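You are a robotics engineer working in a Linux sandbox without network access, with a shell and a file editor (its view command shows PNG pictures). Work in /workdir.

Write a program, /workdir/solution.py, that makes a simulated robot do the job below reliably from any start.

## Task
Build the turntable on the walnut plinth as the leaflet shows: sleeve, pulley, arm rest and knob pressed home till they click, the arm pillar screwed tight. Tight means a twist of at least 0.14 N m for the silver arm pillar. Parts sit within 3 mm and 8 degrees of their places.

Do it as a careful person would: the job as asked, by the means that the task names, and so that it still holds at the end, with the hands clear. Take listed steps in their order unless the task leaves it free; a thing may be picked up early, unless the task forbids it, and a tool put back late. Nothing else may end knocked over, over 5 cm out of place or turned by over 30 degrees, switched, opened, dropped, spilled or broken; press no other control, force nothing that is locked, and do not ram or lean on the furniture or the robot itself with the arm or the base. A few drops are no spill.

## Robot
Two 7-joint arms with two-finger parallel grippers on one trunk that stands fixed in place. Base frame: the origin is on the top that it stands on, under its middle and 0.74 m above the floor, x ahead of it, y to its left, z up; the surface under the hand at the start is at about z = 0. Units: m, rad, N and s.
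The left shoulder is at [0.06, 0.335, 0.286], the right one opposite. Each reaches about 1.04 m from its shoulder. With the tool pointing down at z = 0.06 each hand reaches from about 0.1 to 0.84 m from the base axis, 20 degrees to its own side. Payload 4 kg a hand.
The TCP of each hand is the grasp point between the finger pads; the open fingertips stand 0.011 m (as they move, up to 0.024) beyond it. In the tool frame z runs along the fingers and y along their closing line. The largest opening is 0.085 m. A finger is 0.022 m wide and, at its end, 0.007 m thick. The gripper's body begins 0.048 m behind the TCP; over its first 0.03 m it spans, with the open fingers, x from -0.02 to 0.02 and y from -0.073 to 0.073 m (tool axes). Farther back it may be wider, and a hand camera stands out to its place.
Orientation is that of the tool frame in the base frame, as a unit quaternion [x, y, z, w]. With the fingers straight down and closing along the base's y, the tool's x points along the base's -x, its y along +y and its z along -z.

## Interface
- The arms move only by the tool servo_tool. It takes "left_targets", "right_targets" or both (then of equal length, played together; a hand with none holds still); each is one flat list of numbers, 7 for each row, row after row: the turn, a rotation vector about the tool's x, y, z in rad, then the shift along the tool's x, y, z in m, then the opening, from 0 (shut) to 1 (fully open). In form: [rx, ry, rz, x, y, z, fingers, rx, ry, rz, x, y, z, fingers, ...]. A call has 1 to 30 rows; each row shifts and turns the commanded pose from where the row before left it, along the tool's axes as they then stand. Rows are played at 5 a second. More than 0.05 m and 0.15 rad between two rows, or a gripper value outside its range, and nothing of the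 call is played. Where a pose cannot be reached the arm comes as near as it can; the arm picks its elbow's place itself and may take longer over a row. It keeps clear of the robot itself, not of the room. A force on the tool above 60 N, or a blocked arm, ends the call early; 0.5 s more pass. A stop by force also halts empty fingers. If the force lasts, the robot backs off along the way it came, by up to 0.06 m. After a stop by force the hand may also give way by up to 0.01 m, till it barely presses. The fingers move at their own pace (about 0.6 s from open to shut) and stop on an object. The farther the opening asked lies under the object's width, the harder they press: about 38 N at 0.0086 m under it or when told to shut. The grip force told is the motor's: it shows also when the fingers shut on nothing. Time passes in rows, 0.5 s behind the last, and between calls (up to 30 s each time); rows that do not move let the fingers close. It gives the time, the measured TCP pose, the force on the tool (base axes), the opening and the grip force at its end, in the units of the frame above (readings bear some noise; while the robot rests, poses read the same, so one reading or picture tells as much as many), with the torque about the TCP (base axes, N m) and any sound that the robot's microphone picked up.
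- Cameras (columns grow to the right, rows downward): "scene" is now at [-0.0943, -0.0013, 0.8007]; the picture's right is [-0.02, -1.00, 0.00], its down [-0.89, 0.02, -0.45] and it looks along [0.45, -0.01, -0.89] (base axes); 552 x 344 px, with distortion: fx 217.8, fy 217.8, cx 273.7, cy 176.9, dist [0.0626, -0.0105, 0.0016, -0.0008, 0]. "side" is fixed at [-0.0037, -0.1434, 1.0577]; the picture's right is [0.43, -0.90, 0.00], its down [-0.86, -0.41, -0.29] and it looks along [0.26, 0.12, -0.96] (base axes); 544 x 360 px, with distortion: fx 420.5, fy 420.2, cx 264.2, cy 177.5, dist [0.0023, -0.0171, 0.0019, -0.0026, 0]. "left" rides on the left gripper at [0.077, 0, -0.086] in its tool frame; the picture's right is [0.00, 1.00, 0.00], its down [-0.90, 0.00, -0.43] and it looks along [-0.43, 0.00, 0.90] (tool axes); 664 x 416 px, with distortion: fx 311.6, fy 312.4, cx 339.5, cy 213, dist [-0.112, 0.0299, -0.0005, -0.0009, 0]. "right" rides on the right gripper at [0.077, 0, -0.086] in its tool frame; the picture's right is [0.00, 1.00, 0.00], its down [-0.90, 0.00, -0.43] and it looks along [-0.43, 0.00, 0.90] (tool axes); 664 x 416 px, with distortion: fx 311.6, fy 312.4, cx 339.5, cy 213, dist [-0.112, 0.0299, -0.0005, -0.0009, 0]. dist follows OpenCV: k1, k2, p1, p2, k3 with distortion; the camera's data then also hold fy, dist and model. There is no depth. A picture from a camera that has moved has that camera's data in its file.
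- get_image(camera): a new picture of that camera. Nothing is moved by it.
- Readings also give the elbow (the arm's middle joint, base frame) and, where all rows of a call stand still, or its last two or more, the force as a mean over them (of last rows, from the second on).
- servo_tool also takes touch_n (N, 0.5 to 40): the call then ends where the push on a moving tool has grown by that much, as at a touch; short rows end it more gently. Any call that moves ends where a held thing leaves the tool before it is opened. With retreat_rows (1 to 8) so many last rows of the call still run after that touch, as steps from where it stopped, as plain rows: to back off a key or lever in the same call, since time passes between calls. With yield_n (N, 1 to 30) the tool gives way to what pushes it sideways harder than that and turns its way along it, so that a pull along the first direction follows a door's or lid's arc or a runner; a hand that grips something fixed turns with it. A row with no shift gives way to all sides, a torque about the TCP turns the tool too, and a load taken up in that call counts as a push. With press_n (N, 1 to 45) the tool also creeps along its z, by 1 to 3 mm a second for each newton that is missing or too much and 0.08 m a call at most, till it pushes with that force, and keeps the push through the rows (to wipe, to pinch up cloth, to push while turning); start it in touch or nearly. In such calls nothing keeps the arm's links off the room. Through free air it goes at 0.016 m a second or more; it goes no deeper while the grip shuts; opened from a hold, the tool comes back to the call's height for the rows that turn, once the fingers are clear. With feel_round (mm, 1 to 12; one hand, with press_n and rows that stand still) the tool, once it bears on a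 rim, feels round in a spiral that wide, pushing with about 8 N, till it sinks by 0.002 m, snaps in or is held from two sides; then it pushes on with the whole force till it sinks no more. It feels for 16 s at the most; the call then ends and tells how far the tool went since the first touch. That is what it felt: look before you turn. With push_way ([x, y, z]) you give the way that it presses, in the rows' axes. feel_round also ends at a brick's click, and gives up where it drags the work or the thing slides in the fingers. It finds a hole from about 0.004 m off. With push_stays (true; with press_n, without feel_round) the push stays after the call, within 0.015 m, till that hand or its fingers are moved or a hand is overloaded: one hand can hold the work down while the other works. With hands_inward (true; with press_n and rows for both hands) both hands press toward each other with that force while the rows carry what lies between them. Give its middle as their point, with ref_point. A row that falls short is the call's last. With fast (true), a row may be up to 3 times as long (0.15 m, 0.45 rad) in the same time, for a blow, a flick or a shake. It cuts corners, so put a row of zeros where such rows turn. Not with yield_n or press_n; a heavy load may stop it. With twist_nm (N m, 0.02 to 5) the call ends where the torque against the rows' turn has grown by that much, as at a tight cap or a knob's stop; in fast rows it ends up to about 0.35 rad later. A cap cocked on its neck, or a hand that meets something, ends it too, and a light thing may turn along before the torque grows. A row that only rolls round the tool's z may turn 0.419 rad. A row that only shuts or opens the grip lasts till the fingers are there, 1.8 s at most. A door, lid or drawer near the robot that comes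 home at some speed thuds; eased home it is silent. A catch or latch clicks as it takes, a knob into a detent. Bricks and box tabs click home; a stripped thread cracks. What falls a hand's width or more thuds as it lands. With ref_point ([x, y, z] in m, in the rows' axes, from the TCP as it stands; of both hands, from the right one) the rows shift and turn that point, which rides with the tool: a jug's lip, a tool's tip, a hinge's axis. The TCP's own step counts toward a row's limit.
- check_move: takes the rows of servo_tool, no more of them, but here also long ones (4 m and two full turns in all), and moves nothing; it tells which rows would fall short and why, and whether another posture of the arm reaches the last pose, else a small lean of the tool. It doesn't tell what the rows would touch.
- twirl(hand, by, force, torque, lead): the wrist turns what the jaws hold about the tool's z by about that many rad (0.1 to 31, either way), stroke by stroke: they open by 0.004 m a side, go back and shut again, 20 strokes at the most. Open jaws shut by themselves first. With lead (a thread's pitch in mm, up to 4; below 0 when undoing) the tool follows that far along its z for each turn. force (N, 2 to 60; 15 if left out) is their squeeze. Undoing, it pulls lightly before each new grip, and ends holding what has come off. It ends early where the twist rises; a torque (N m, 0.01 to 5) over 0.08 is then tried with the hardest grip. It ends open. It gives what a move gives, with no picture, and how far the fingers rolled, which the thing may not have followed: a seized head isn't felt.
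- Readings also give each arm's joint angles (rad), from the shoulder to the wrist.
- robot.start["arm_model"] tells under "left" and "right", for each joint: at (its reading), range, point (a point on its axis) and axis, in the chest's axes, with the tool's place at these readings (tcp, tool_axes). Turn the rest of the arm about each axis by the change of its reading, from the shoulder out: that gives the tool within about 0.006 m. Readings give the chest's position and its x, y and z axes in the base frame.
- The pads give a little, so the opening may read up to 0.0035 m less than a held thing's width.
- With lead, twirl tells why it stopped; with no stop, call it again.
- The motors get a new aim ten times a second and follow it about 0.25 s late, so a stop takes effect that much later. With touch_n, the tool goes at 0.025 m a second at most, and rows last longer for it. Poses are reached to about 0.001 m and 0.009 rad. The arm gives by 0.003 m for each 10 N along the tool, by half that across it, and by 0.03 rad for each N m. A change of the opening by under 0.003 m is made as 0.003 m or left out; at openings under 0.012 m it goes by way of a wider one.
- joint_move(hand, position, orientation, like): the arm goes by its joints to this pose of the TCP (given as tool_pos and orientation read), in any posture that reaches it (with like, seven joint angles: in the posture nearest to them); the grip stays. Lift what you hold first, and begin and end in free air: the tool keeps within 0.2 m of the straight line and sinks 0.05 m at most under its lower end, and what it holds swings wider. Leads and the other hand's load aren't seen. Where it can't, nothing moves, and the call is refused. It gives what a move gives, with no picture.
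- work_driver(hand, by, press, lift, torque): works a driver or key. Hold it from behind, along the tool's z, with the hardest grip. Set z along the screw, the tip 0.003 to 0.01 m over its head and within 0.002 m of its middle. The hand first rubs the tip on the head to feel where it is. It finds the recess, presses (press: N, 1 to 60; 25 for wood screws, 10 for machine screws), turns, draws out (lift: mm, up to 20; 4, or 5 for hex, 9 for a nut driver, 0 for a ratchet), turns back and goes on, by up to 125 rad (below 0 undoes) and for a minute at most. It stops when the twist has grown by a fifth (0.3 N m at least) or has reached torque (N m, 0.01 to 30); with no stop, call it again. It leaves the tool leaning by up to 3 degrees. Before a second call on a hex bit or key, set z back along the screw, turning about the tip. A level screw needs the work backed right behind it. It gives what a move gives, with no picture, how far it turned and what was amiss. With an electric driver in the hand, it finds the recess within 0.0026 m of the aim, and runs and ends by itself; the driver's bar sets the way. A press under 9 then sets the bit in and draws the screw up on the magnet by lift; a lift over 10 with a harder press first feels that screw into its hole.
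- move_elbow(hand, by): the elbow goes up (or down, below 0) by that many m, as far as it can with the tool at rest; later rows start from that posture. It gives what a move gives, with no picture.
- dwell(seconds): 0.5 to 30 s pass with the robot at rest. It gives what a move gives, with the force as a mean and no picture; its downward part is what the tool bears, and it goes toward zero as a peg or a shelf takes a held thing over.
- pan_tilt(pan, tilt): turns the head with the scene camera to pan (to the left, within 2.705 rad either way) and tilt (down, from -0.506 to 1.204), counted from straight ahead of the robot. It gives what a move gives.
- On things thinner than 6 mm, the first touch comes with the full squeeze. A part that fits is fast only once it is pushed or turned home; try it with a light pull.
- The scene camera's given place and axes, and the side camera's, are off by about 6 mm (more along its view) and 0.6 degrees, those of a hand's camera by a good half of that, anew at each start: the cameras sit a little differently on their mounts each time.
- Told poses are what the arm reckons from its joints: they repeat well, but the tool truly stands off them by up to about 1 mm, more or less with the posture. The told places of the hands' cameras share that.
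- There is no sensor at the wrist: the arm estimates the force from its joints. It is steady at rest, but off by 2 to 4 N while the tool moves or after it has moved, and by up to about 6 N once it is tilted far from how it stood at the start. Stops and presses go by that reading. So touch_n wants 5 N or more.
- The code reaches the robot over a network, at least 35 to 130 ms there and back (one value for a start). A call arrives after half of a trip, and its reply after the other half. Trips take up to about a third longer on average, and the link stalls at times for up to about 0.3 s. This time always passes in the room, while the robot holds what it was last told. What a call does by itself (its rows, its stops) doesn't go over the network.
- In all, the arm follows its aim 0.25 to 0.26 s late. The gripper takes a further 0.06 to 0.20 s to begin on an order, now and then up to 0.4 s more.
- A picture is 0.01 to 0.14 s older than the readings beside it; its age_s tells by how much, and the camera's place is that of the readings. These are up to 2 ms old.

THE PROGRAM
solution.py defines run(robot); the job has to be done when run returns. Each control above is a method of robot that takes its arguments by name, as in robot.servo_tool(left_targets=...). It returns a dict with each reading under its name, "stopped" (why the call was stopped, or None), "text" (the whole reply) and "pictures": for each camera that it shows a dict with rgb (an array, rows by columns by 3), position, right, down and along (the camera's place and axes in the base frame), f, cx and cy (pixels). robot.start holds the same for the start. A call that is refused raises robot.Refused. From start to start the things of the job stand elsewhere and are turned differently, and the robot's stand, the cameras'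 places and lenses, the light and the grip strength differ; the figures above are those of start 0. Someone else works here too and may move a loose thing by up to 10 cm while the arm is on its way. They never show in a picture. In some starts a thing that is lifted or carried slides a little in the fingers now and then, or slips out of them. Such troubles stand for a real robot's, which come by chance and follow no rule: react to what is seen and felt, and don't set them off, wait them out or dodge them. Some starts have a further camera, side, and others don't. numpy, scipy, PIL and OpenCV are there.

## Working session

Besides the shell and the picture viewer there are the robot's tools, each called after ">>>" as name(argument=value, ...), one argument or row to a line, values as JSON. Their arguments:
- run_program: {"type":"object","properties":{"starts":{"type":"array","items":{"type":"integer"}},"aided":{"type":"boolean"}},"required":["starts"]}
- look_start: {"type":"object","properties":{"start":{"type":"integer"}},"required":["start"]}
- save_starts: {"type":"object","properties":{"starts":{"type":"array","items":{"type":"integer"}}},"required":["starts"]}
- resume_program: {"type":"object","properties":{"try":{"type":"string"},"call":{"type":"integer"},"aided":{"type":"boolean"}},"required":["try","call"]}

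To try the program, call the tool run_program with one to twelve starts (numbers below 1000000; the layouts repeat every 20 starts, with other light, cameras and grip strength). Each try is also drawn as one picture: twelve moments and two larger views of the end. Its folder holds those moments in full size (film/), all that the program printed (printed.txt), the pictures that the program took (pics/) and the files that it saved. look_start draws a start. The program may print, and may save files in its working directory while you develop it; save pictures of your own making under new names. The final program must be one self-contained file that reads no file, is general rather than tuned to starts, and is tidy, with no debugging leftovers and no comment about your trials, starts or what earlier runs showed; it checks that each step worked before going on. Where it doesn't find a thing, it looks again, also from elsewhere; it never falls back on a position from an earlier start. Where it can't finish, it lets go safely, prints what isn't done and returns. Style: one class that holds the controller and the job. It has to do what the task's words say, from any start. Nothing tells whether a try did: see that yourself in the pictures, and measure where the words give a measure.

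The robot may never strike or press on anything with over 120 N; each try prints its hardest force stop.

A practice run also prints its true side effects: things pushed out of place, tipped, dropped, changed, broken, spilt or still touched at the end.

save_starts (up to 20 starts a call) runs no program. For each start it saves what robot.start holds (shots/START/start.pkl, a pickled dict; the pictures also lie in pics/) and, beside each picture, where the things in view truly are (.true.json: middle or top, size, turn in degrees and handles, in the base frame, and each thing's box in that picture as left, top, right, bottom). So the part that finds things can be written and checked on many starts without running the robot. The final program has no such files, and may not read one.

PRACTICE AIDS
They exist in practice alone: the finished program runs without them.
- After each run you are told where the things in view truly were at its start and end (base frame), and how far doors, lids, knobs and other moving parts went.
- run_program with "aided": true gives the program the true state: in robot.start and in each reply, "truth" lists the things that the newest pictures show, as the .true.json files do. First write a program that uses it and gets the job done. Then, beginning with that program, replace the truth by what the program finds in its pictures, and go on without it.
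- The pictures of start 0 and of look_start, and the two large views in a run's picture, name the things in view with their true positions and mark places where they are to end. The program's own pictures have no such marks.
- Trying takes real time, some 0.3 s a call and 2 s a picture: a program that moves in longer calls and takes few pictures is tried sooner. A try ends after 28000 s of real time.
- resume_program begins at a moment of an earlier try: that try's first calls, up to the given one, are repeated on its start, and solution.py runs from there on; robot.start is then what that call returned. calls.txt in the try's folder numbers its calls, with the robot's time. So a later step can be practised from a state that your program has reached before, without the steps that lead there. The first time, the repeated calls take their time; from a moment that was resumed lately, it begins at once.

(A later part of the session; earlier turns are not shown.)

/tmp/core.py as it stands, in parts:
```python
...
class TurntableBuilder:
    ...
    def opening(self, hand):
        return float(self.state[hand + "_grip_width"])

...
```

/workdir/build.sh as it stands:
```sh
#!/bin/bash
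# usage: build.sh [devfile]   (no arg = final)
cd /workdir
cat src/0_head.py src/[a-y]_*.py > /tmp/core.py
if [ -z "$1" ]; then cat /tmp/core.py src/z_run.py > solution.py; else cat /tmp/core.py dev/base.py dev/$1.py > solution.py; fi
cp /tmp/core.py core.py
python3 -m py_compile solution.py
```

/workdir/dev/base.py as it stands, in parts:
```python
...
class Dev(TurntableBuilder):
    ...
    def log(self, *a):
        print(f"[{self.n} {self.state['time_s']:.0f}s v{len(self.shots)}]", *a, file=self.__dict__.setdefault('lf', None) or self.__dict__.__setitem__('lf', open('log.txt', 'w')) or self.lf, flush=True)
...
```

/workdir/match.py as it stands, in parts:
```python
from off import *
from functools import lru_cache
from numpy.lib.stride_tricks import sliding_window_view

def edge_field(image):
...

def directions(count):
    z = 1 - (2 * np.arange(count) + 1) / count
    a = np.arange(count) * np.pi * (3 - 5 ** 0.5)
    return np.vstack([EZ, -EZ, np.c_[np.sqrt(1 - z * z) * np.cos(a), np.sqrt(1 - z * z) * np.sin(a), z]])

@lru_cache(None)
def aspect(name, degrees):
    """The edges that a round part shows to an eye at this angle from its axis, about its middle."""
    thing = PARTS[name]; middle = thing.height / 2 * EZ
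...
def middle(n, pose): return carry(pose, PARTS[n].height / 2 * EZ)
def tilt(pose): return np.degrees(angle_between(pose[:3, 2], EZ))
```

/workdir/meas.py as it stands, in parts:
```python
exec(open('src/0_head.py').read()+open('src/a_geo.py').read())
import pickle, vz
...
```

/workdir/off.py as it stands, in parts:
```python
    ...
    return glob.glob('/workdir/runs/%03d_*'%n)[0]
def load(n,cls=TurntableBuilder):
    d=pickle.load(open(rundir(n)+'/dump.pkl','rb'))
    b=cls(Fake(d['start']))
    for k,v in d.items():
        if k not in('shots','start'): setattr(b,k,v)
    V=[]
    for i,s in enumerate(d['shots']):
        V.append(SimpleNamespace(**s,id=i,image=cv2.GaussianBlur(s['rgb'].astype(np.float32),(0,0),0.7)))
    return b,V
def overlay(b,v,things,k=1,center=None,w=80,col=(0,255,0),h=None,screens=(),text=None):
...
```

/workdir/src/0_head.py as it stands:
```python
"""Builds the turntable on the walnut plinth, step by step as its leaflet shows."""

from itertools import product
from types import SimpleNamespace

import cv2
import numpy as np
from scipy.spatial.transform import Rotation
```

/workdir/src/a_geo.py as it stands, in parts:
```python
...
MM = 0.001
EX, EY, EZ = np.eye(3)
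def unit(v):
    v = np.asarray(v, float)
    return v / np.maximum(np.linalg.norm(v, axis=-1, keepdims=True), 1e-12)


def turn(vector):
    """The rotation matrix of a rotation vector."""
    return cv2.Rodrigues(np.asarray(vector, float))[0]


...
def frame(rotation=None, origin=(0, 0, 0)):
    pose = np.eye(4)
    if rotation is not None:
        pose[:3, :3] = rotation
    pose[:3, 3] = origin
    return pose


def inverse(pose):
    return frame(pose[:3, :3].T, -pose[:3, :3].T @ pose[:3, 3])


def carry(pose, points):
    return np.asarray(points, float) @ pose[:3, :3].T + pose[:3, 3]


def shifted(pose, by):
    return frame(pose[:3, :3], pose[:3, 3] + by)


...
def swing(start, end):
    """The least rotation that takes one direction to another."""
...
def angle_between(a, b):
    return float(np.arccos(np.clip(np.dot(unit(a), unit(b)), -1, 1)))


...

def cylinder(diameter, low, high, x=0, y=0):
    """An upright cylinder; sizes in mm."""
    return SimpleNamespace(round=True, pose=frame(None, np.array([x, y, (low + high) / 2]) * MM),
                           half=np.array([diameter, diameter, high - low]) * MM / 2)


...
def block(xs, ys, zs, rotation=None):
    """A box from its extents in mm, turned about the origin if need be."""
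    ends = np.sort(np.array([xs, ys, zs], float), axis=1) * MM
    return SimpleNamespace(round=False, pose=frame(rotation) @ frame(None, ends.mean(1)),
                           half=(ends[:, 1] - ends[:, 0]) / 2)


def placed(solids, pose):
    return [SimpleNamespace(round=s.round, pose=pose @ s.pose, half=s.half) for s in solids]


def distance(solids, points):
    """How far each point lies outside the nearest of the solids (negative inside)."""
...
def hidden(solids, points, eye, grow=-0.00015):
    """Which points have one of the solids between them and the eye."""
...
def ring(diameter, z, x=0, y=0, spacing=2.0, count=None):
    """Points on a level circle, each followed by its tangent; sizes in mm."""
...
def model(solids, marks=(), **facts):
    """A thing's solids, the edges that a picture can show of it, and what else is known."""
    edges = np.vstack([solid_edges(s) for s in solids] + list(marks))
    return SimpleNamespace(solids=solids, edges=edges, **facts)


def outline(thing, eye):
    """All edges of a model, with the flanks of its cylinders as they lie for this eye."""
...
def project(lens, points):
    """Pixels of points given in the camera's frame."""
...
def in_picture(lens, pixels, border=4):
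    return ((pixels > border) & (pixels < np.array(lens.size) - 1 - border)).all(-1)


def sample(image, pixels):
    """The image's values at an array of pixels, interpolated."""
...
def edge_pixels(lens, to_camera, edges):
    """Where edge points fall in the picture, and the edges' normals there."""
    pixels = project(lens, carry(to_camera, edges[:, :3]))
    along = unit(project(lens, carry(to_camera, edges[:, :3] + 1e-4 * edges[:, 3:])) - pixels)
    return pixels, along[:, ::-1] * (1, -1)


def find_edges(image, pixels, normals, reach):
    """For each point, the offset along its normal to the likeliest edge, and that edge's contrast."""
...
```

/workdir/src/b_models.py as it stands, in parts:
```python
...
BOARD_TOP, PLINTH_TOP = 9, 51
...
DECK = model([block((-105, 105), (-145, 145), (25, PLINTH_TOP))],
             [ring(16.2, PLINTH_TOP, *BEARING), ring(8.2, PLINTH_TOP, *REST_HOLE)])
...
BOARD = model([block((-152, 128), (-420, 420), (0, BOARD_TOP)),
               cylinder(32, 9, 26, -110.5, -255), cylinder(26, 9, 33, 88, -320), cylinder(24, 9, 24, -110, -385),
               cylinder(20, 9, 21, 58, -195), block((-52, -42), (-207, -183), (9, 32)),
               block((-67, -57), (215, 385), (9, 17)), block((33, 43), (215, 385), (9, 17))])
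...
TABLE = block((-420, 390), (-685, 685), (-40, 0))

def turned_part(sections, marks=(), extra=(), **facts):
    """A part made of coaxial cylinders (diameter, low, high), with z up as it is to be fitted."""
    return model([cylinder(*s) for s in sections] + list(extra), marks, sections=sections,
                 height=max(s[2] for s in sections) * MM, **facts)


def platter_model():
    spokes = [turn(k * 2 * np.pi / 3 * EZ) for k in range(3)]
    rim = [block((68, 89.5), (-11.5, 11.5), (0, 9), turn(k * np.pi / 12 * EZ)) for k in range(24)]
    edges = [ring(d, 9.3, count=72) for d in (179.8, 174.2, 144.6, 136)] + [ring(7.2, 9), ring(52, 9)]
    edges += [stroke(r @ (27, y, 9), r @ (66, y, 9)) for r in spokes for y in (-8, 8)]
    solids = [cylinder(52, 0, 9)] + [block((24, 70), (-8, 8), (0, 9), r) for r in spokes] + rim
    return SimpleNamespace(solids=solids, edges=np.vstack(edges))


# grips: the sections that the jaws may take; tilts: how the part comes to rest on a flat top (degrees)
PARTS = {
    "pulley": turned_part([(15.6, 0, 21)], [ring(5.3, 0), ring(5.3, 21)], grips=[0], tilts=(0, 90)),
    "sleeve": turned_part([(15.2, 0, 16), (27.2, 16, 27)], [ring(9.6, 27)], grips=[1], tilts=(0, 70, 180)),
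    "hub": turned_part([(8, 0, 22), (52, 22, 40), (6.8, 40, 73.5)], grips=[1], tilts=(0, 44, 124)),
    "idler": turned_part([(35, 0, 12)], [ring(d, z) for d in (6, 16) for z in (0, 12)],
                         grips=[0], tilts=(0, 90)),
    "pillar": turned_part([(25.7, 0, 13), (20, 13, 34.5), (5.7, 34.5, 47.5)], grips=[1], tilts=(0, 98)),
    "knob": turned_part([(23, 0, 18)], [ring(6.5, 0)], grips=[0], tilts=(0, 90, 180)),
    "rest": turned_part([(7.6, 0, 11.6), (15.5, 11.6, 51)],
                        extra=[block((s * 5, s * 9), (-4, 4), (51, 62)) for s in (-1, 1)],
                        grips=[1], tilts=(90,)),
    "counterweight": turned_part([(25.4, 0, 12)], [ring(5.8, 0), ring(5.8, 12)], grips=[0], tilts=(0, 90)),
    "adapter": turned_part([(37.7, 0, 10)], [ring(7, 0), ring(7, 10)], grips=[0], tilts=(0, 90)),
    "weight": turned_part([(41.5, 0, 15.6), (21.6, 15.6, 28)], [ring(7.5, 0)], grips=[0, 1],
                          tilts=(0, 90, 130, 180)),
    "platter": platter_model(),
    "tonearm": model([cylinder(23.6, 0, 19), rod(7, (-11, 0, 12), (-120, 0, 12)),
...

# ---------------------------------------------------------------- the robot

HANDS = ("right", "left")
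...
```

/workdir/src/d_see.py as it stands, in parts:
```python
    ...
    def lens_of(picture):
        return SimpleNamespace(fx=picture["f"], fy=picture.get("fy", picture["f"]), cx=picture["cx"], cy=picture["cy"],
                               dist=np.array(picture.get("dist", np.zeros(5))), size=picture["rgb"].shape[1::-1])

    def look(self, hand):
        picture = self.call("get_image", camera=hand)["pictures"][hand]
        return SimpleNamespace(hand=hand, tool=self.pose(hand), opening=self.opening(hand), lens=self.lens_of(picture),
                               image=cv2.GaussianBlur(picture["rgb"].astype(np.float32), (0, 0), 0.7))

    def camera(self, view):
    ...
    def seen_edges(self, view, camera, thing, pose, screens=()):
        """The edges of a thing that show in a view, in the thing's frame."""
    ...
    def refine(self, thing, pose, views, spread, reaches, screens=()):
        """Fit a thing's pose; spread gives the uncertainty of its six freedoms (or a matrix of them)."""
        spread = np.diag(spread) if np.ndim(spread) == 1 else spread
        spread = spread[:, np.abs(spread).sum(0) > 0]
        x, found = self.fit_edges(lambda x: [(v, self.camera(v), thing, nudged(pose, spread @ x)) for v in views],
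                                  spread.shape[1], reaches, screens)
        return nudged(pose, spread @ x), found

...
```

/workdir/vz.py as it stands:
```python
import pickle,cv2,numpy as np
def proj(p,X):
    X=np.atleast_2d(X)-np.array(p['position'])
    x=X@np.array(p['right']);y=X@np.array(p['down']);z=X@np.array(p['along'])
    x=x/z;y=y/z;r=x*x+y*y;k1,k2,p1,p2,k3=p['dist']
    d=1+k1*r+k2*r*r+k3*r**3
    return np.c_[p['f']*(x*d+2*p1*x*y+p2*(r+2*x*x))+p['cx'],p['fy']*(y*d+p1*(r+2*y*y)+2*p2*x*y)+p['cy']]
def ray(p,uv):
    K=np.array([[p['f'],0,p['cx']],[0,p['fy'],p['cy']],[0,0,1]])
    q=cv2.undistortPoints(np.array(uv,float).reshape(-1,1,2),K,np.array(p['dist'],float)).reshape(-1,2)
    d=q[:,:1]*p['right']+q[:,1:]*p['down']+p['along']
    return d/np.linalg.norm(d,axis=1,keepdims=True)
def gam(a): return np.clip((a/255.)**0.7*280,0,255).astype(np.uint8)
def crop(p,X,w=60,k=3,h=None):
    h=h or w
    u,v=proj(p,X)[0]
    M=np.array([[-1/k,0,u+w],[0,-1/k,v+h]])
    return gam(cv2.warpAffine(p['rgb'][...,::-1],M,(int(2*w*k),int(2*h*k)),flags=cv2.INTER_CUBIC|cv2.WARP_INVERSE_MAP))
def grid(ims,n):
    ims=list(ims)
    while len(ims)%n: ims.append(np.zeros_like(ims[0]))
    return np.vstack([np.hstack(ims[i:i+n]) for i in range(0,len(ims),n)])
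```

View /workdir/v/a.png

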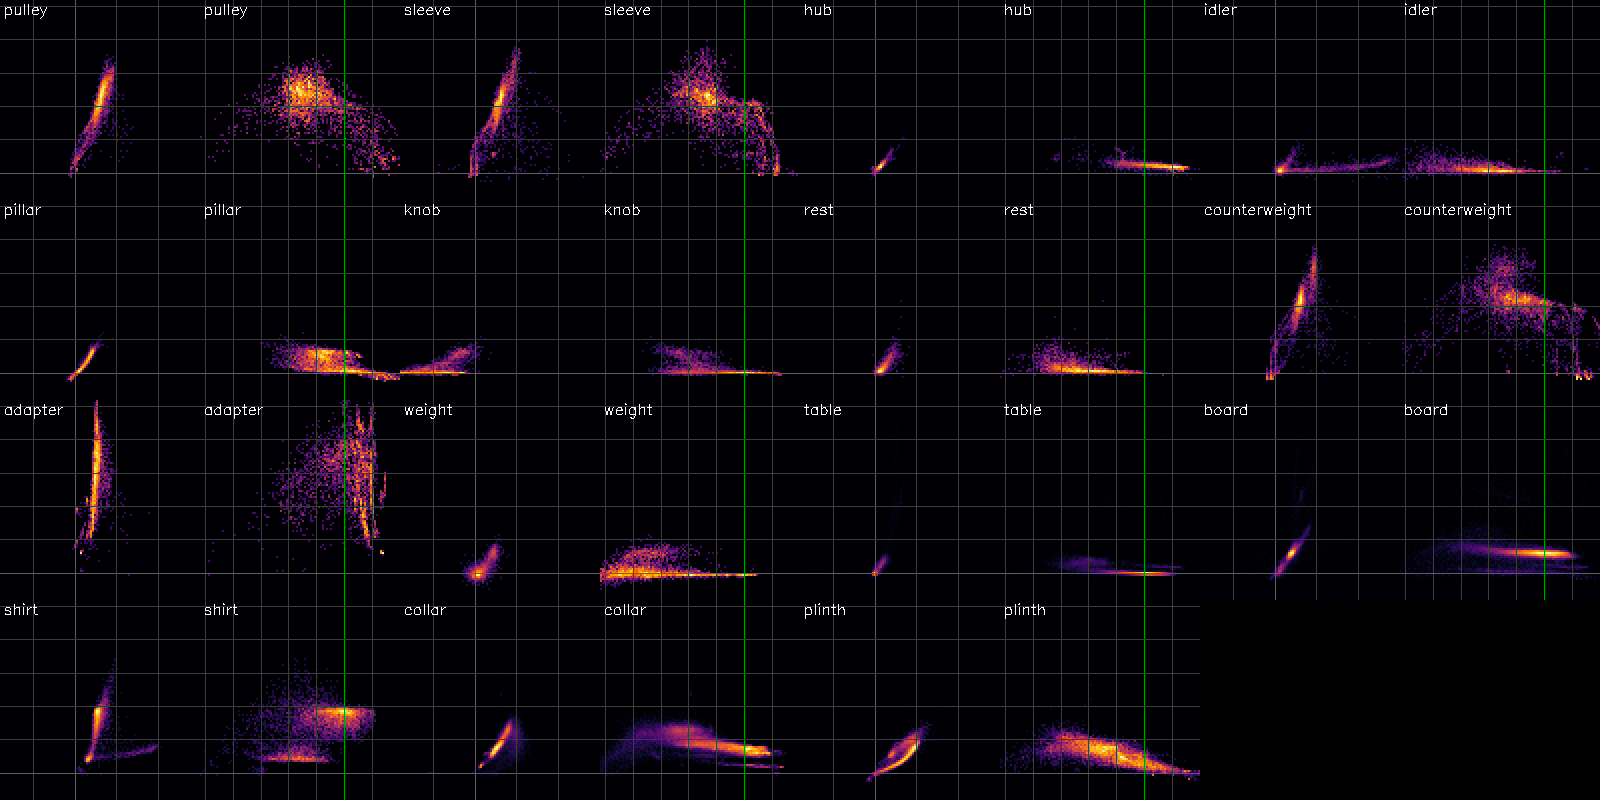

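```bash
cd /workdir && python3 - <<'EOF'
s=open('src/0_head.py').read()
s=s.replace("from itertools import product\n","from functools import lru_cache\nfrom itertools import product\n").replace("import numpy as np\n","import numpy as np\nfrom numpy.lib.stride_tricks import sliding_window_view\n")
open('src/0_head.py','w').write(s)

s=open('src/a_geo.py').read()
s=s.replace('''def cylinder(diameter''','''def directions(count):
    """Directions spread evenly over the sphere, straight up and down among them."""
    z = 1 - (2 * np.arange(count) + 1) / count
    angle = np.arange(count) * np.pi * (3 - 5 ** 0.5)
    return np.vstack([EZ, -EZ, np.c_[np.sqrt(1 - z * z) * np.cos(angle), np.sqrt(1 - z * z) * np.sin(angle), z]])


def cylinder(diameter''',1)
s+='''

def doubled(vectors):
    """Plane vectors with their angles doubled, so that opposite ones are alike."""
    x, y = vectors[..., 0], vectors[..., 1]
    return np.stack([x * x - y * y, 2 * x * y], -1)


def edge_field(image):
    """For each pixel, the doubled direction across its edge; its length tells how sure the edge is."""
    slopes = np.stack([cv2.Sobel(image, -1, k, 1 - k, scale=0.125) for k in (1, 0)], -1)
    return doubled(slopes).mean(2) / ((slopes ** 2).sum(-1).mean(2) + 12)[..., None]


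def ramp(values, low, high):
    return np.clip((values - low) / (high - low), 0, 1)


def materials(image):
    """How much each pixel looks like each of the kit's materials."""
    small = cv2.medianBlur(cv2.resize(image, None, fx=0.25, fy=0.25, interpolation=cv2.INTER_AREA).astype(np.uint8), 39)
    here = np.log(image + 8)
    around = np.log(cv2.resize(small.astype(np.float32), image.shape[1::-1]) + 8)
    warm, gold = here[..., 0] - here[..., 1] - 0.045, here[..., 1] - here[..., 2] - 0.07
    lighter = here[..., 1] - around[..., 1]
    yellow = ramp(gold - 1.3 * warm, 0.15, 0.4)
    teal = ramp(0.3 * np.minimum(gold, 0.4) - warm, 0.08, 0.2) * (image[..., 0] < 245)
    red = ramp(warm - gold, 0.15, 0.35)
    dark = ramp(-lighter, 0.25, 0.7) * (1 - yellow) * (1 - teal) * (1 - ramp(gold, 0.4, 0.55))
    paler = ramp(around[..., 1] - around[..., 2] - 0.07 - gold, 0.05, 0.15) * ramp(lighter, -0.7, -0.3)
    pale = np.maximum(ramp(lighter, 0, 0.15) * ramp(-gold, -0.26, -0.18), paler) * (1 - teal) * (1 - red)
    return {"brass": np.maximum(yellow, 0.55 * ramp(image[..., 1], 235, 250) * ramp(lighter, 0.1, 0.3)),
            "yellow": yellow, "teal": teal, "dark": dark, "rubber": np.maximum(0.8 * dark, red), "pale": pale}
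'''
open('src/a_geo.py','w').write(s)

s=open('src/b_models.py').read()
a=s.index('def turned_part'); e=s.index('def platter_model')
s=s[:a]+'''def turned_part(material, sections, marks=(), extra=(), grips=(0,), tilts=(0, 90), reversible=False):
    """A part made of coaxial cylinders (diameter, low, high), with z up as it is to be fitted.

    grips: the sections that the jaws may take; tilts: how it comes to rest on a flat top, in degrees."""
    part = model([cylinder(*s) for s in sections] + list(extra), marks, material=material, sections=sections,
                 grips=grips, tilts=np.radians(tilts), reversible=reversible, keyed=bool(extra))
    part.middle = np.mean(max(sections, key=lambda s: s[0] ** 2 * (s[2] - s[1]))[1:]) * MM * EZ
    part.radius = np.linalg.norm(part.edges[:, :3] - part.middle, axis=1).max()
    return part


'''+s[e:]
a=s.index('# grips: the sections'); e=s.index('    "platter": platter_model()')
s=s[:a]+'''PARTS = {
    "pulley": turned_part("brass", [(15.6, 0, 21)], [ring(5.3, 0), ring(5.3, 21)], reversible=True),
    "sleeve": turned_part("brass", [(15.2, 0, 16), (27.2, 16, 27)], [ring(9.6, 27)], grips=[1], tilts=(0, 70, 180)),
    "hub": turned_part("pale", [(8, 0, 22), (52, 22, 40), (6.8, 40, 73.5)], grips=[1], tilts=(0, 44, 124)),
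    "idler": turned_part("rubber", [(35, 0, 12)], [ring(d, z) for d in (6, 16) for z in (0, 12)], reversible=True),
    "pillar": turned_part("pale", [(25.7, 0, 13), (20, 13, 34.5), (5.7, 34.5, 47.5)], grips=[1], tilts=(0, 98)),
    "knob": turned_part("teal", [(23, 0, 18)], [ring(6.5, 0)], tilts=(0, 90, 180)),
    "rest": turned_part("dark", [(7.6, 0, 11.6), (15.5, 11.6, 51)], grips=[1], tilts=(90,),
                        extra=[block((-4, 4), (s * a, s * 9), zs) for s in (-1, 1)
                               for a, zs in ((5.2, (51, 58)), (7.6, (58, 62)))]),
    "counterweight": turned_part("brass", [(25.4, 0, 12)], [ring(5.8, 0), ring(5.8, 12)], reversible=True),
    "adapter": turned_part("yellow", [(37.7, 0, 10)], [ring(7, 0), ring(7, 10)], reversible=True),
    "weight": turned_part("dark", [(41.5, 0, 15.6), (21.6, 15.6, 28)], [ring(7.5, 0)], grips=[0, 1],
                          tilts=(0, 90, 130, 180)),
'''+s[e:]
s=s.replace('''# ---------------------------------------------------------------- the robot
''','''SMALL_PARTS = tuple(name for name, part in PARTS.items() if hasattr(part, "sections"))


@lru_cache(None)
def aspect(name, degrees):
    """What a small part shows to an eye at this angle from its axis: edges, and points spread over its area."""
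    part = PARTS[name]
    sight = turn(np.radians(degrees) * EY)
    eye = part.middle + 0.25 * sight[:, 2]
    edges = outline(model([s for s in part.solids if s.round], part.marks), eye)
    grid = np.mgrid[-10:11, -10:11].reshape(2, -1).T * part.radius / 10 @ sight[:, :2].T
    behind = part.middle + grid + 0.3 * (part.middle + grid - eye)
    return (edges[~hidden(part.solids, edges[:, :3], eye)] - np.r_[part.middle, 0, 0, 0],
            grid[hidden(part.solids, behind, eye, -0.0006)])


def facing(axis, toward):
    """The rotation with its z along the axis and its x as near as can be to the other direction."""
    side = unit(np.cross(axis, toward) + 1e-9 * np.cross(axis, (0.6, 0.64, 0.48)))
    return np.c_[np.cross(side, axis), side, axis]


def lowest(thing, pose):
    return carry(pose, thing.edges[:, :3])[:, 2].min()


# ---------------------------------------------------------------- the robot
''')
open('src/b_models.py','w').write(s)
s=open('src/a_geo.py').read()
s=s.replace("return SimpleNamespace(solids=solids, edges=edges, **facts)","return SimpleNamespace(solids=solids, marks=marks, edges=edges, **facts)")
open('src/a_geo.py','w').write(s)

s=open('src/d_see.py').read()
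s=s.replace('''        return SimpleNamespace(hand=hand, tool=self.pose(hand), opening=self.opening(hand), lens=self.lens_of(picture),
                               image=cv2.GaussianBlur(picture["rgb"].astype(np.float32), (0, 0), 0.7))
''','''        image = cv2.GaussianBlur(picture["rgb"].astype(np.float32), (0, 0), 0.7)
        return SimpleNamespace(hand=hand, tool=self.pose(hand), opening=self.opening(hand), lens=self.lens_of(picture),
                               image=image, field=edge_field(image), materials=materials(image))
''')
open('src/d_see.py','w').write(s)
s=open('off.py').read()
s=s.replace("        V.append(SimpleNamespace(**s,id=i,image=cv2.GaussianBlur(s['rgb'].astype(np.float32),(0,0),0.7)))","        im=cv2.GaussianBlur(s['rgb'].astype(np.float32),(0,0),0.7)\n        V.append(SimpleNamespace(**s,id=i,image=im,field=edge_field(im),materials=materials(im)) if (only is None or only(i,s)) else None)").replace("def load(n,cls=TurntableBuilder):","def load(n,cls=TurntableBuilder,only=None):")
s+='''def tilt(pose): return np.degrees(angle_between(pose[:3, 2], EZ))
def bmid(n,pose):
    z=PARTS[n].edges[:,2]; return carry(pose,(z.min()+z.max())/2*EZ)
'''
open('off.py','w').write(s)
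EOF
cat > src/e_find.py <<'EOF'

    # ------------------------------------------------------------ telling how a small part lies

    def grounds(self):
        """What loose parts can lie on."""
        return placed([TABLE, BOARD.solids[0]], self.board) + placed(DECK.solids, self.plinth)

    def window(self, view, material, centre, cell, half):
        """A view's edges and material round a point, square on to the line of sight, in cells of that size."""
        camera = self.camera(view)
        far = np.linalg.norm(centre - camera[:3, 3])
        sight = swing(EZ, (centre - camera[:3, 3]) / far)
        fine = int(np.clip(np.ceil(cell * view.lens.fx / far), 1, 5))
        size = (2 * half + 1) * fine
        grid = (np.mgrid[:size, :size][::-1].transpose(1, 2, 0) - (size - 1) / 2) * cell / fine
        pixels = project(view.lens, carry(inverse(camera), centre + grid @ sight[:, :2].T))
        layers = np.dstack([edge_field(sample(view.image, pixels)), sample(view.materials[material], pixels) - 0.45])
        layers = cv2.GaussianBlur((layers * in_picture(view.lens, pixels)[..., None]).astype(np.float32), (0, 0), 0.6 * fine)
        return cv2.resize(layers, (2 * half + 1,) * 2, interpolation=cv2.INTER_AREA), sight, far

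    def guesses(self, name, centre, views, radius, count=4):
        """The likeliest rough poses of a small part with its middle within that radius of a point."""
        part = PARTS[name]
        cell = part.radius / 13
        slack = int(np.ceil(radius / cell))
        shifts = np.mgrid[-slack:slack + 1, -slack:slack + 1, -slack:slack + 1].reshape(3, -1).T
        shifts = shifts[np.linalg.norm(shifts, axis=1) <= slack + 0.5]
        axes = directions(220)
        axes = axes[axes[:, 2] > -0.05] if part.reversible else axes
        score = np.zeros((len(axes), len(shifts)))
        for view in views:
            layers, sight, far = self.window(view, part.material, centre, cell, 17 + slack)
            windows = sliding_window_view(layers, (2 * slack + 1,) * 2, (0, 1))
            columns, rows = (np.clip(np.round(shifts @ sight[:, :2]).astype(int), -slack, slack) + slack).T
            for k, axis in enumerate(axes @ sight):
                edges, area = aspect(name, 3 * round(np.degrees(np.arccos(np.clip(-axis[2], -1, 1))) / 3))
                rotation = facing(axis, -EZ)
                points, along = np.vstack([edges[:, :3], area]) @ rotation.T, edges[:, 3:] @ rotation[:2].T
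                u, v = np.clip(np.round(points[:, :2] * far / (far + points[:, 2:]) / cell).astype(int) + 17, 0, 34).T
                length = np.linalg.norm(along, axis=1)
                weights = np.zeros((len(points), 3), np.float32)
                weights[:len(edges), :2] = -doubled(unit(along)) * length[:, None] / np.sqrt(length.sum())
                weights[len(edges):, 2] = 0.3 / np.sqrt(len(area))
                score[k] += np.tensordot(weights, windows[v, u], 2)[rows, columns] / len(views)
        depth = (part.edges[:, :3] - part.middle) @ facing(EZ, EX) @ np.array([swing(EZ, a)[2] for a in axes]).T
        bottom = centre[2] + shifts[:, 2] * cell + depth.min(0)[:, None]
        score -= 2 * ramp(-bottom, cell, 3 * cell)
        best, poses = score.max(1), []
        while len(poses) < count:
            k = best.argmax()
            rotation = swing(EZ, axes[k])
            poses.append(frame(rotation, centre + shifts[score[k].argmax()] * cell - rotation @ part.middle))
            best[np.abs(axes @ axes[k]) > 0.93] = -np.inf
        return poses

    def edge_match(self, thing, pose, views, screens=()):
        """How well the pictures bear out each visible edge point of a thing, from 0 to 1."""
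        matches = [np.zeros(0)]
        for view in views:
            camera = self.camera(view)
            edges = self.seen_edges(view, camera, thing, pose, screens)
            if len(edges):
                pixels, normals = edge_pixels(view.lens, inverse(camera) @ pose, edges)
                offset, contrast = find_edges(view.image, pixels, normals, 2)
                agreement = (sample(view.field, pixels) * doubled(normals)).sum(-1)
                matches.append(np.maximum(agreement, 0) * np.exp(-(offset / 0.9) ** 2) * (contrast > 0))
        return np.concatenate(matches)

    def likeness(self, name, pose, views, screens=()):
        """How much the pictures look like the part in this pose: about 1 for a clear match, 0 for none."""
        part = PARTS[name]
        middle, shares = carry(pose, part.middle), []
        for view in views:
            camera = self.camera(view)
            toward = unit(camera[:3, 3] - middle)
            area = aspect(name, 3 * round(np.degrees(angle_between(toward, pose[:3, 2])) / 3))[1]
            area = middle + area @ facing(pose[:3, 2], toward).T
            pixels = project(view.lens, carry(inverse(camera), area))
            seen = in_picture(view.lens, pixels) & ~hidden(screens, area + 0.5 * part.radius * toward, camera[:3, 3])
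            shares.append(sample(view.materials[part.material], pixels[seen]))
        shares, matches = np.concatenate(shares), self.edge_match(part, pose, views, screens)
        if len(matches) < 20 or len(shares) < 20:
            return 0.0
        sunk = -distance(self.grounds(), carry(pose, part.edges[::3, :3])).min()
        self.parts_of = (matches.mean(), shares.mean(), sunk, len(matches))
        return float((matches.mean() - 0.15) / 0.4 * (0.3 + 0.7 * ramp(shares.mean(), 0.1, 0.7))
                     - 0.5 * ramp(sunk, 0.0015, 0.006) - 0.3 * ramp(-sunk, 0.002, 0.008))

    def freedoms(self, name, pose, shift, tip):
        """A small part's freedoms, as steps of its pose: shifts, tips about its middle and, if it tells, its spin."""
        part = PARTS[name]
        turns = pose[:3, :3] * (tip, tip, 2 * tip * part.keyed)
        return np.block([[shift * np.eye(3), np.cross(pose[:3, :3] @ part.middle, turns.T).T], [np.zeros((3, 3)), turns]])

    def settle(self, name, pose, views, screens=(), reaches=(4, 3, 2, 2)):
        """Fit a small part's pose to the pictures, from a rough one; tells the pose and its likeness."""
        part = PARTS[name]
        pose = self.refine(part, pose, views, self.freedoms(name, pose, 0.002, 0.1), reaches, screens)[0]
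        if part.keyed:
            pose = max((pose @ frame(turn(k * np.pi / 10 * EZ)) for k in range(10)),
                       key=lambda p: self.edge_match(part, p, views, screens).mean() if len(views) else 0)
            pose = self.refine(part, pose, views, self.freedoms(name, pose, 0.002, 0.1), (3, 2, 2), screens)[0]
        return pose, self.likeness(name, pose, views, screens)

    def lay_flat(self, name, pose, likeness, views, screens=()):
        """Prefer the pose in which the part would rest on a flat top, if the pictures bear it out."""
        part = PARTS[name]
        tilt = angle_between(pose[:3, 2], EZ)
        tilts = np.r_[part.tilts, np.pi - part.tilts] if part.reversible else part.tilts
        resting = tilts[np.abs(tilts - tilt).argmin()]
        if abs(resting - tilt) > 0.2:
            return pose, likeness
        rotation = turn((resting - tilt) * unit(np.cross(EZ, pose[:3, 2]))) @ pose[:3, :3]
        flat = frame(rotation, carry(pose, part.middle) - rotation @ part.middle)
        gaps = np.array([0, BOARD_TOP, PLINTH_TOP]) * MM - lowest(part, flat)
        if np.abs(gaps).min() > 0.004:
            return pose, likeness
        flat = shifted(flat, gaps[np.abs(gaps).argmin()] * EZ)
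        spread = np.diag([0.002, 0.002, 0, 0, 0, 0.1 * (0 < resting < np.pi)])
        spread[:3, 5] = np.cross(rotation @ part.middle, spread[3:, 5])
        spread[3:, 2] = 0.2 * part.keyed * flat[:3, 2]
        flat = self.refine(part, flat, views, spread, (3, 2, 2), screens)[0]
        flat_likeness = self.likeness(name, flat, views, screens)
        return (flat, max(likeness, flat_likeness)) if flat_likeness > 0.88 * likeness else (pose, likeness)

    def recognise(self, name, centre, views, radius, screens=()):
        """The best pose of a small part near a point, and its likeness."""
        part = PARTS[name]
        fits = [self.settle(name, pose, views, screens) for pose in self.guesses(name, centre, views, radius)]
        fits = sorted(fits, key=lambda fit: -fit[1])[:2]
        if not part.reversible:
            flip = frame(turn(np.pi * EX), 2 * part.middle)
            fits += [self.settle(name, pose @ flip, views, screens) for pose, _ in fits]
        return max((self.lay_flat(name, *fit, views, screens) for fit in fits), key=lambda fit: fit[1])
EOF
./build.sh survey; cat > t1.py <<'EOF'
from off import *
import sys
ims=[]; t0=time.time(); rng=np.random.default_rng(0); fits={}; L={n:[] for n in SMALL_PARTS}
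for s in (31,32,33,34,35,36,37,38,39,29,22,24):
    b,V=load((8,s),only=lambda i,s:s['tag'] in PARTS)
    for n in SMALL_PARTS:
        vs=[v for v in V if v and v.tag==n]
        if not vs: ims.append(np.zeros((150,150,3),np.uint8)); continue
        v=vs[0]; T=v.truth[n]; c=np.array(T['centre'])
        p,l=b.recognise(n,c+unit(rng.normal(size=3))*0.004,vs,0.012); fits[s,n]=p; b.likeness(n,p,vs); L[n].append((l,*b.parts_of[:2]))
        e=(bmid(n,p)-c)*1e3; dt=tilt(p)-T['tilt']
        if PARTS[n].reversible: dt=min(abs(dt),abs(180-tilt(p)-T['tilt']))
        if np.abs(e).max()>1.5 or abs(dt)>3: print(s,n,e,round(tilt(p)),T['tilt'],round(l,2),np.array(b.parts_of))
        w=max(v.truth[n]['size'])*0.7*312/np.linalg.norm(c-b.camera(v)[:3,3])+6
        ims.append(cv2.resize(overlay(b,v,[(PARTS[n],p)],75/w,c,w,text=f"{s} {l:.2f}"),(150,150)))
for n in L: print(n,*np.sort(L[n],0).T[:,[0,1,5,-1]])
cv2.imwrite('v/a.png',grid(ims,10)); print(time.time()-t0); pickle.dump(fits,open('fits008.pkl','wb'))
EOF
python3 t1.py
```

```text
31 idler [-0.78 -0.72 -2.03] 0 0 1.29 [  0.69   0.79   0.   269.  ]
33 rest [ 1.44 -6.24  6.5 ] 68 90 0.18 [  0.22   0.85   0.   331.  ]
33 weight [  0.62  -0.1  -11.18] 179 0 0.84 [  0.52   0.76   0.   256.  ]
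34 rest [-1.75 -0.08 -0.26] 90 90 0.47 [  0.32   0.83  -0.   359.  ]
36 rest [-1.82 -4.46 -0.27] 90 90 0.12 [  0.2   0.9  -0.  343. ]
37 knob [-0.03 -0.28 -0.37] 3 0 1.13 [  0.6    0.85   0.   158.  ]
38 idler [-0.02  0.69 -1.75] 1 0 1.26 [  0.68   0.82   0.   266.  ]
38 knob [-0.75  0.17 -0.36] 3 0 0.89 [  0.5    0.89   0.   156.  ]
39 rest [ 4.48 -4.65 12.46] 130 97 0.08 [  0.2    0.69   0.   343.  ]
29 sleeve [ 0.15  0.04 -1.1 ] 3 0 1.07 [  0.58   0.76   0.   210.  ]
29 knob [ 0.56  0.1  -1.18] 3 0 1.25 [  0.66   0.98   0.   157.  ]
29 rest [-0.23 -6.13  6.45] 82 74 0.16 [  0.21   0.93  -0.   345.  ]
22 knob [0.3  0.84 0.46] 3 0 1.24 [  0.64   1.     0.   157.  ]
24 pillar [-1.3  -4.22 -9.25] 0 0 0.06 [  0.19   0.34   0.   345.  ]
24 weight [  0.28   0.43 -11.67] 178 0 0.68 [  0.49   0.79   0.   248.  ]
pulley [0.56 0.74 0.98 1.26] [0.37 0.43 0.53 0.62] [0.75 0.85 0.93 0.98]
sleeve [0.86 0.87 1.02 1.18] [0.48 0.5  0.54 0.59] [0.74 0.76 0.89 0.93]
hub [1.23 1.26 1.42 1.58] [0.64 0.64 0.69 0.77] [0.83 0.83 0.85 0.95]
idler [0.87 0.96 1.1  1.3 ] [0.5  0.54 0.59 0.69] [0.77 0.79 0.83 0.85]
pillar [0.06 0.41 0.57 0.78] [0.19 0.38 0.45 0.51] [0.34 0.45 0.47 0.64]
knob [0.88 0.89 1.13 1.3 ] [0.46 0.5  0.6  0.66] [0.76 0.85 0.94 1.  ]
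rest [0.08 0.12 0.45 0.7 ] [0.2  0.2  0.32 0.43] [0.69 0.79 0.88 0.94]
counterweight [0.97 1.   1.23 1.52] [0.54 0.59 0.62 0.76] [0.55 0.74 0.91 0.97]
adapter [1.08 1.14 1.5  1.68] [0.57 0.58 0.73 0.8 ] [0.94 0.96 0.98 1.  ]
weight [0.6  0.67 0.82 1.06] [0.37 0.41 0.49 0.58] [0.69 0.74 0.89 1.  ]
52.72741723060608
```

```bash
cd /workdir && cat > t2.py <<'EOF'
from off import *
ims=[]
for s in (33,36,39,29):
    n='rest'
    b,V=load((8,s),only=lambda i,s:s['tag']==n); vs=[v for v in V if v]; c=np.array(vs[0].truth[n]['centre'])
    G=b.guesses(n,c,vs,0.012)
    F=[b.settle(n,g,vs) for g in G]
    print(s,[(round(tilt(g)),(bmid(n,g)-c).round(4)*1e3,round(f[1],2)) for g,f in zip(G,F)])
    for v in vs:
        w=0.04*312/np.linalg.norm(c-b.camera(v)[:3,3])+4
        ims.append(cv2.resize(overlay(b,v,[(PARTS[n],G[0],(0,0,255)),(PARTS[n],F[0][0])],150/w,c,w),(300,300)))
        v.rgb=np.dstack([v.materials['dark']*255]*3).astype(np.uint8)
        ims.append(cv2.resize(overlay(b,v,[],150/w,c,w),(300,300)))
cv2.imwrite('v/a.png',grid(ims,4))
EOF
python3 t2.py
```

```text
33 [(83, array([ 2.2, -5. , -0. ]), 0.22), (79, array([ 5.2, -4.8,  2.4]), 0.08), (118, array([ 5.2, -9.9,  7.6]), -0.24), (63, array([ 2.7, -4.9,  7.3]), -0.13)]
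36 [(99, array([ 0.3, -2.5, -4.9]), -0.18), (108, array([ 7.1, -4.9,  2.6]), -0.09), (55, array([ 2.7, -4.8,  2.3]), -0.23), (126, array([-2.2, -7.5,  5.1]), -0.2)]
39 [(83, array([ 0.1, -7.2, -2.5]), -0.05), (74, array([ 4.8, -2.7,  4.9]), 0.11), (49, array([ 4.8, -2.6, 12.2]), 0.05), (57, array([ 5. , -7.2,  9.7]), 0.08)]
29 [(74, array([ 2.7,  0.1, -0.1]), 0.43), (83, array([ 2.2, -2.6, -2.5]), -0.14), (88, array([-2.2, -5. ,  4.9]), 0.07), (118, array([-9.6, -7.4,  2.6]), -0.39)]
```

View /workdir/v/a.png

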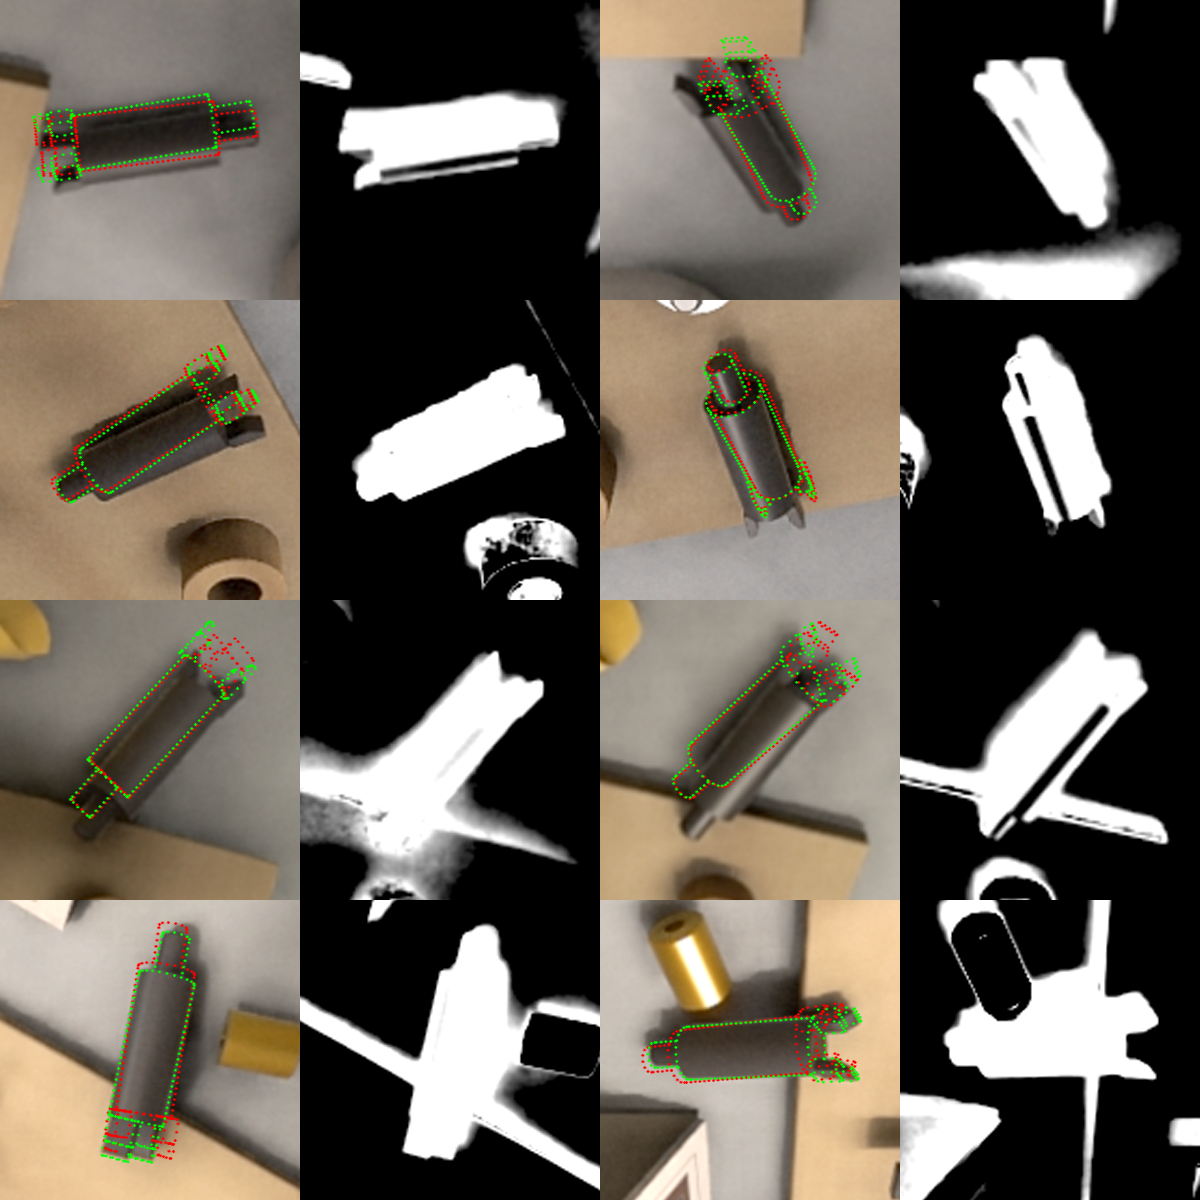

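```bash
cd /workdir && python3 - <<'EOF'
s=open('src/e_find.py').read()
a=s.index('    def grounds'); e=s.index('    def window')
s=s[:a]+'''    def ground(self, points):
        """The height of the table, the board or the plinth under each point."""
        x, y = np.abs(carry(inverse(self.board), points) - BOARD.solids[0].pose[:3, 3]).T[:2]
        u, v = np.abs(carry(inverse(self.plinth), points)).T[:2]
        board, deck = BOARD.solids[0].half - MM, DECK.solids[0].half - MM
        return np.select([(u < deck[0]) & (v < deck[1]), (x < board[0]) & (y < board[1])], [PLINTH_TOP, BOARD_TOP]).T * MM

'''+s[e:]
a=s.index('    def guesses'); e=s.index('    def edge_match')
s=s[:a]+'''    def guesses(self, name, centre, views, radius, axes, cell, count):
        """The likeliest poses of a small part, with one of these axes and its middle within that radius of a point."""
        part = PARTS[name]
        slack, half = int(np.ceil(radius / cell)), int(1.25 * part.radius / cell) + 1
        shifts = np.mgrid[-slack:slack + 1, -slack:slack + 1, -slack:slack + 1].reshape(3, -1).T
        shifts = shifts[np.linalg.norm(shifts, axis=1) <= slack + 0.5]
        score = np.zeros((len(axes), len(shifts)), np.float32)
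        for view in views:
            layers, sight, far = self.window(view, part.material, centre, cell, half + slack)
            windows = np.ascontiguousarray(sliding_window_view(layers, (2 * slack + 1,) * 2, (0, 1)))
            columns, rows = (np.clip(np.round(shifts @ sight[:, :2]).astype(int), -slack, slack) + slack).T
            for k, axis in enumerate(axes @ sight):
                edges, area = aspect(name, 3 * round(np.degrees(np.arccos(np.clip(-axis[2], -1, 1))) / 3))
                rotation = facing(axis, -EZ)
                points, along = np.vstack([edges[:, :3], area]) @ rotation.T, edges[:, 3:] @ rotation[:2].T
                u, v = np.clip(np.round(points[:, :2] * far / (far + points[:, 2:]) / cell).astype(int) + half, 0, 2 * half).T
                length = np.hypot(*along.T)
                weights = np.zeros((len(points), 3), np.float32)
                weights[:len(edges), :2] = -doubled(along) / (length[:, None] + 1e-6) / np.sqrt(length.sum())
                weights[len(edges):, 2] = 0.2 / np.sqrt(len(area))
                score[k] += np.tensordot(weights, windows[v, u], 2)[rows, columns] / len(views)
        depth = np.min([(z * MM - part.middle[2]) * axes[:, 2] - diameter * MM / 2 * np.hypot(*axes.T[:2])
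                        for diameter, *ends in part.sections for z in ends], 0)
        ground = self.ground(centre + part.radius * np.array([0 * EZ, EX, -EX, EY, -EY]))
        bottom = centre[2] + shifts[:, 2] * cell + depth[:, None]
        score -= 2 * ramp(ground.min() - bottom, cell, 3 * cell) + 0.5 * ramp(bottom - ground.max(), 2 * cell, 4 * cell)
        best, poses = score.max(1), []
        while len(poses) < count and best.max() > -np.inf:
            k = best.argmax()
            rotation = swing(EZ, axes[k])
            poses.append(frame(rotation, centre + shifts[score[k].argmax()] * cell - rotation @ part.middle))
            best[axes @ axes[k] > np.cos(4.5 * cell / part.radius)] = -np.inf
        return poses

'''+s[e:]
s=s.replace('''        sunk = -distance(self.grounds(), carry(pose, part.edges[::3, :3])).min()
''','''        points = carry(pose, part.edges[:, :3])
        sunk = (self.ground(points) - points[:, 2]).max()
''').replace("- 0.5 * ramp(sunk, 0.0015, 0.006)","- 0.6 * ramp(sunk, 0.002, 0.009)")
a=s.index('    def recognise')
s=s[:a]+'''    def recognise(self, name, centre, views, radius, screens=()):
        """The best pose of a small part near a point, and its likeness."""
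        part = PARTS[name]
        axes = directions(220)
        poses = self.guesses(name, centre, views, radius, axes[axes[:, 2] > (-0.05 if part.reversible else -2)],
                             part.radius / 13, 4)
        if part.radius > 0.025:
            axes = directions(2400)
            axes = axes[np.abs(axes @ np.array([pose[:3, 2] for pose in poses[:2]]).T).max(1) > 0.955]
            poses += self.guesses(name, carry(poses[0], part.middle), views, 0.009, axes, 0.0012, 4)
        fits = sorted((self.settle(name, pose, views, screens) for pose in poses), key=lambda fit: -fit[1])[:2]
        if not part.reversible:
            flip = frame(turn(np.pi * EX), 2 * part.middle)
            fits += [self.settle(name, pose @ flip, views, screens) for pose, _ in fits]
        return max((self.lay_flat(name, *fit, views, screens) for fit in fits), key=lambda fit: fit[1])
'''
s=s.replace("key=lambda p: self.edge_match(part, p, views, screens).mean() if len(views) else 0)","key=lambda p: (self.edge_match(part, p, views, screens) - 0.2).sum())")
open('src/e_find.py','w').write(s)
s=open('src/b_models.py').read()
s=s.replace('''                        extra=[block((-4, 4), (s * a, s * 9), zs) for s in (-1, 1)
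                               for a, zs in ((5.2, (51, 58)), (7.6, (58, 62)))]),''','''                        extra=[block((-4, 4), (s * 5.4, s * 9), (51, 61.5)) for s in (-1, 1)]),''')
s=s.replace('''    side = unit(np.cross(axis, toward) + 1e-9 * np.cross(axis, (0.6, 0.64, 0.48)))
    return np.c_[np.cross(side, axis), side, axis]
''','''    toward = toward + (6e-7, 6.4e-7, 4.8e-7)
    x, y, z = axis
    ahead = toward - axis * (axis @ toward)
    a, b, c = ahead / np.sqrt(ahead @ ahead)
    return np.array([[a, y * c - z * b, x], [b, z * a - x * c, y], [c, x * b - y * a, z]])
''')
open('src/b_models.py','w').write(s)
EOF
./build.sh survey; python3 t1.py
```

```text
31 idler [-0.78 -0.72 -2.03] 0 0 1.35 [  0.69   0.79   0.   269.  ]
33 rest [ 2.4  -5.02 -2.07] 90 90 0.37 [  0.35   0.93   0.   307.  ]
37 knob [-0.03 -0.3  -0.4 ] 3 0 1.13 [  0.6    0.85   0.   158.  ]
38 idler [-0.02  0.69 -1.75] 1 0 1.31 [  0.68   0.82   0.   266.  ]
38 knob [-0.75  0.17 -0.36] 3 0 0.89 [  0.5    0.89   0.   156.  ]
39 rest [ 5.39 -3.57  2.96] 102 97 0.14 [  0.22   0.88   0.   308.  ]
29 sleeve [ 0.15  0.04 -1.1 ] 3 0 1.07 [  0.58   0.76   0.   210.  ]
29 knob [ 0.58  0.1  -1.16] 3 0 1.29 [  0.66   0.98   0.   157.  ]
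22 knob [0.27 0.83 0.44] 3 0 1.23 [  0.64   1.     0.   158.  ]
pulley [0.58 0.74 0.98 1.26] [0.37 0.43 0.54 0.62] [0.75 0.85 0.93 0.98]
sleeve [0.86 0.87 1.02 1.18] [0.48 0.5  0.54 0.59] [0.74 0.76 0.89 0.93]
hub [1.23 1.26 1.43 1.58] [0.64 0.64 0.69 0.77] [0.83 0.83 0.85 0.95]
idler [0.87 0.96 1.12 1.35] [0.5  0.54 0.6  0.69] [0.77 0.79 0.83 0.85]
pillar [0.13 0.46 0.58 0.78] [0.24 0.38 0.45 0.51] [0.33 0.45 0.47 0.64]
knob [0.88 0.89 1.13 1.3 ] [0.46 0.5  0.6  0.66] [0.76 0.85 0.94 1.  ]
rest [0.14 0.37 0.57 0.84] [0.22 0.35 0.38 0.48] [0.78 0.82 0.89 0.99]
counterweight [0.97 1.   1.23 1.52] [0.54 0.59 0.62 0.76] [0.55 0.74 0.91 0.97]
adapter [1.08 1.14 1.5  1.68] [0.57 0.58 0.73 0.8 ] [0.94 0.96 0.98 1.  ]
weight [0.6  0.66 0.77 1.06] [0.37 0.41 0.46 0.58] [0.69 0.74 0.89 1.  ]
52.58265924453735
```

```bash
cd /workdir && cat > t2.py <<'EOF'
from off import *
ims=[]
for s in (33,39):
    n='rest'; part=PARTS[n]
    b,V=load((8,s),only=lambda i,s:s['tag']==n); vs=[v for v in V if v]; T=vs[0].truth[n]; c=np.array(T['centre'])
    F=[]
    for az in np.radians(T['yaw']+np.arange(4)*90):
      for d in (-0.1,0,0.1):
        R=turn((az+d)*EZ)@turn(np.radians(T['tilt'])*EY); F.append((*b.settle(n,frame(R,c-R@EZ*0.031),vs),np.degrees(az)))
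    p,l,az=max(F,key=lambda f:f[1]); b.likeness(n,p,vs); print(T,az,l,b.parts_of,(bmid(n,p)-c)*1e3,tilt(p))
    q=b.recognise(n,c,vs,0.012)[0]
    for v in vs:
        w=0.04*312/np.linalg.norm(c-b.camera(v)[:3,3])+4
        ims.append(cv2.resize(overlay(b,v,[(PARTS[n],q,(0,0,255)),(PARTS[n],p)],200/w,c,w),(400,400)))
cv2.imwrite('v/a.png',grid(ims,4))
EOF
python3 t2.py
```

```text
{'name': 'black arm rest', 'centre': [0.163, -0.376, 0.008], 'size': [0.018, 0.016, 0.062], 'yaw': 116.0, 'tilt': 90, 'foot_top_z': [0.0, 0.016]} 386.0 0.6288627073827415 (np.float64(0.4015450829530966), np.float32(0.85910034), np.float64(0.0006696301067256379), 314) [-0.18 -0.25 -0.59] 91.0013163053879
{'name': 'black arm rest', 'centre': [0.238, -0.311, 0.01], 'size': [0.018, 0.016, 0.062], 'yaw': -23.0, 'tilt': 97, 'foot_top_z': [-0.003, 0.024]} 247.0 0.34348977988786517 (np.float64(0.2873959119551461), np.float32(0.90138125), np.float64(2.2337768937095298e-05), 328) [-0.74 -0.21  0.95] 99.47986585644863
```

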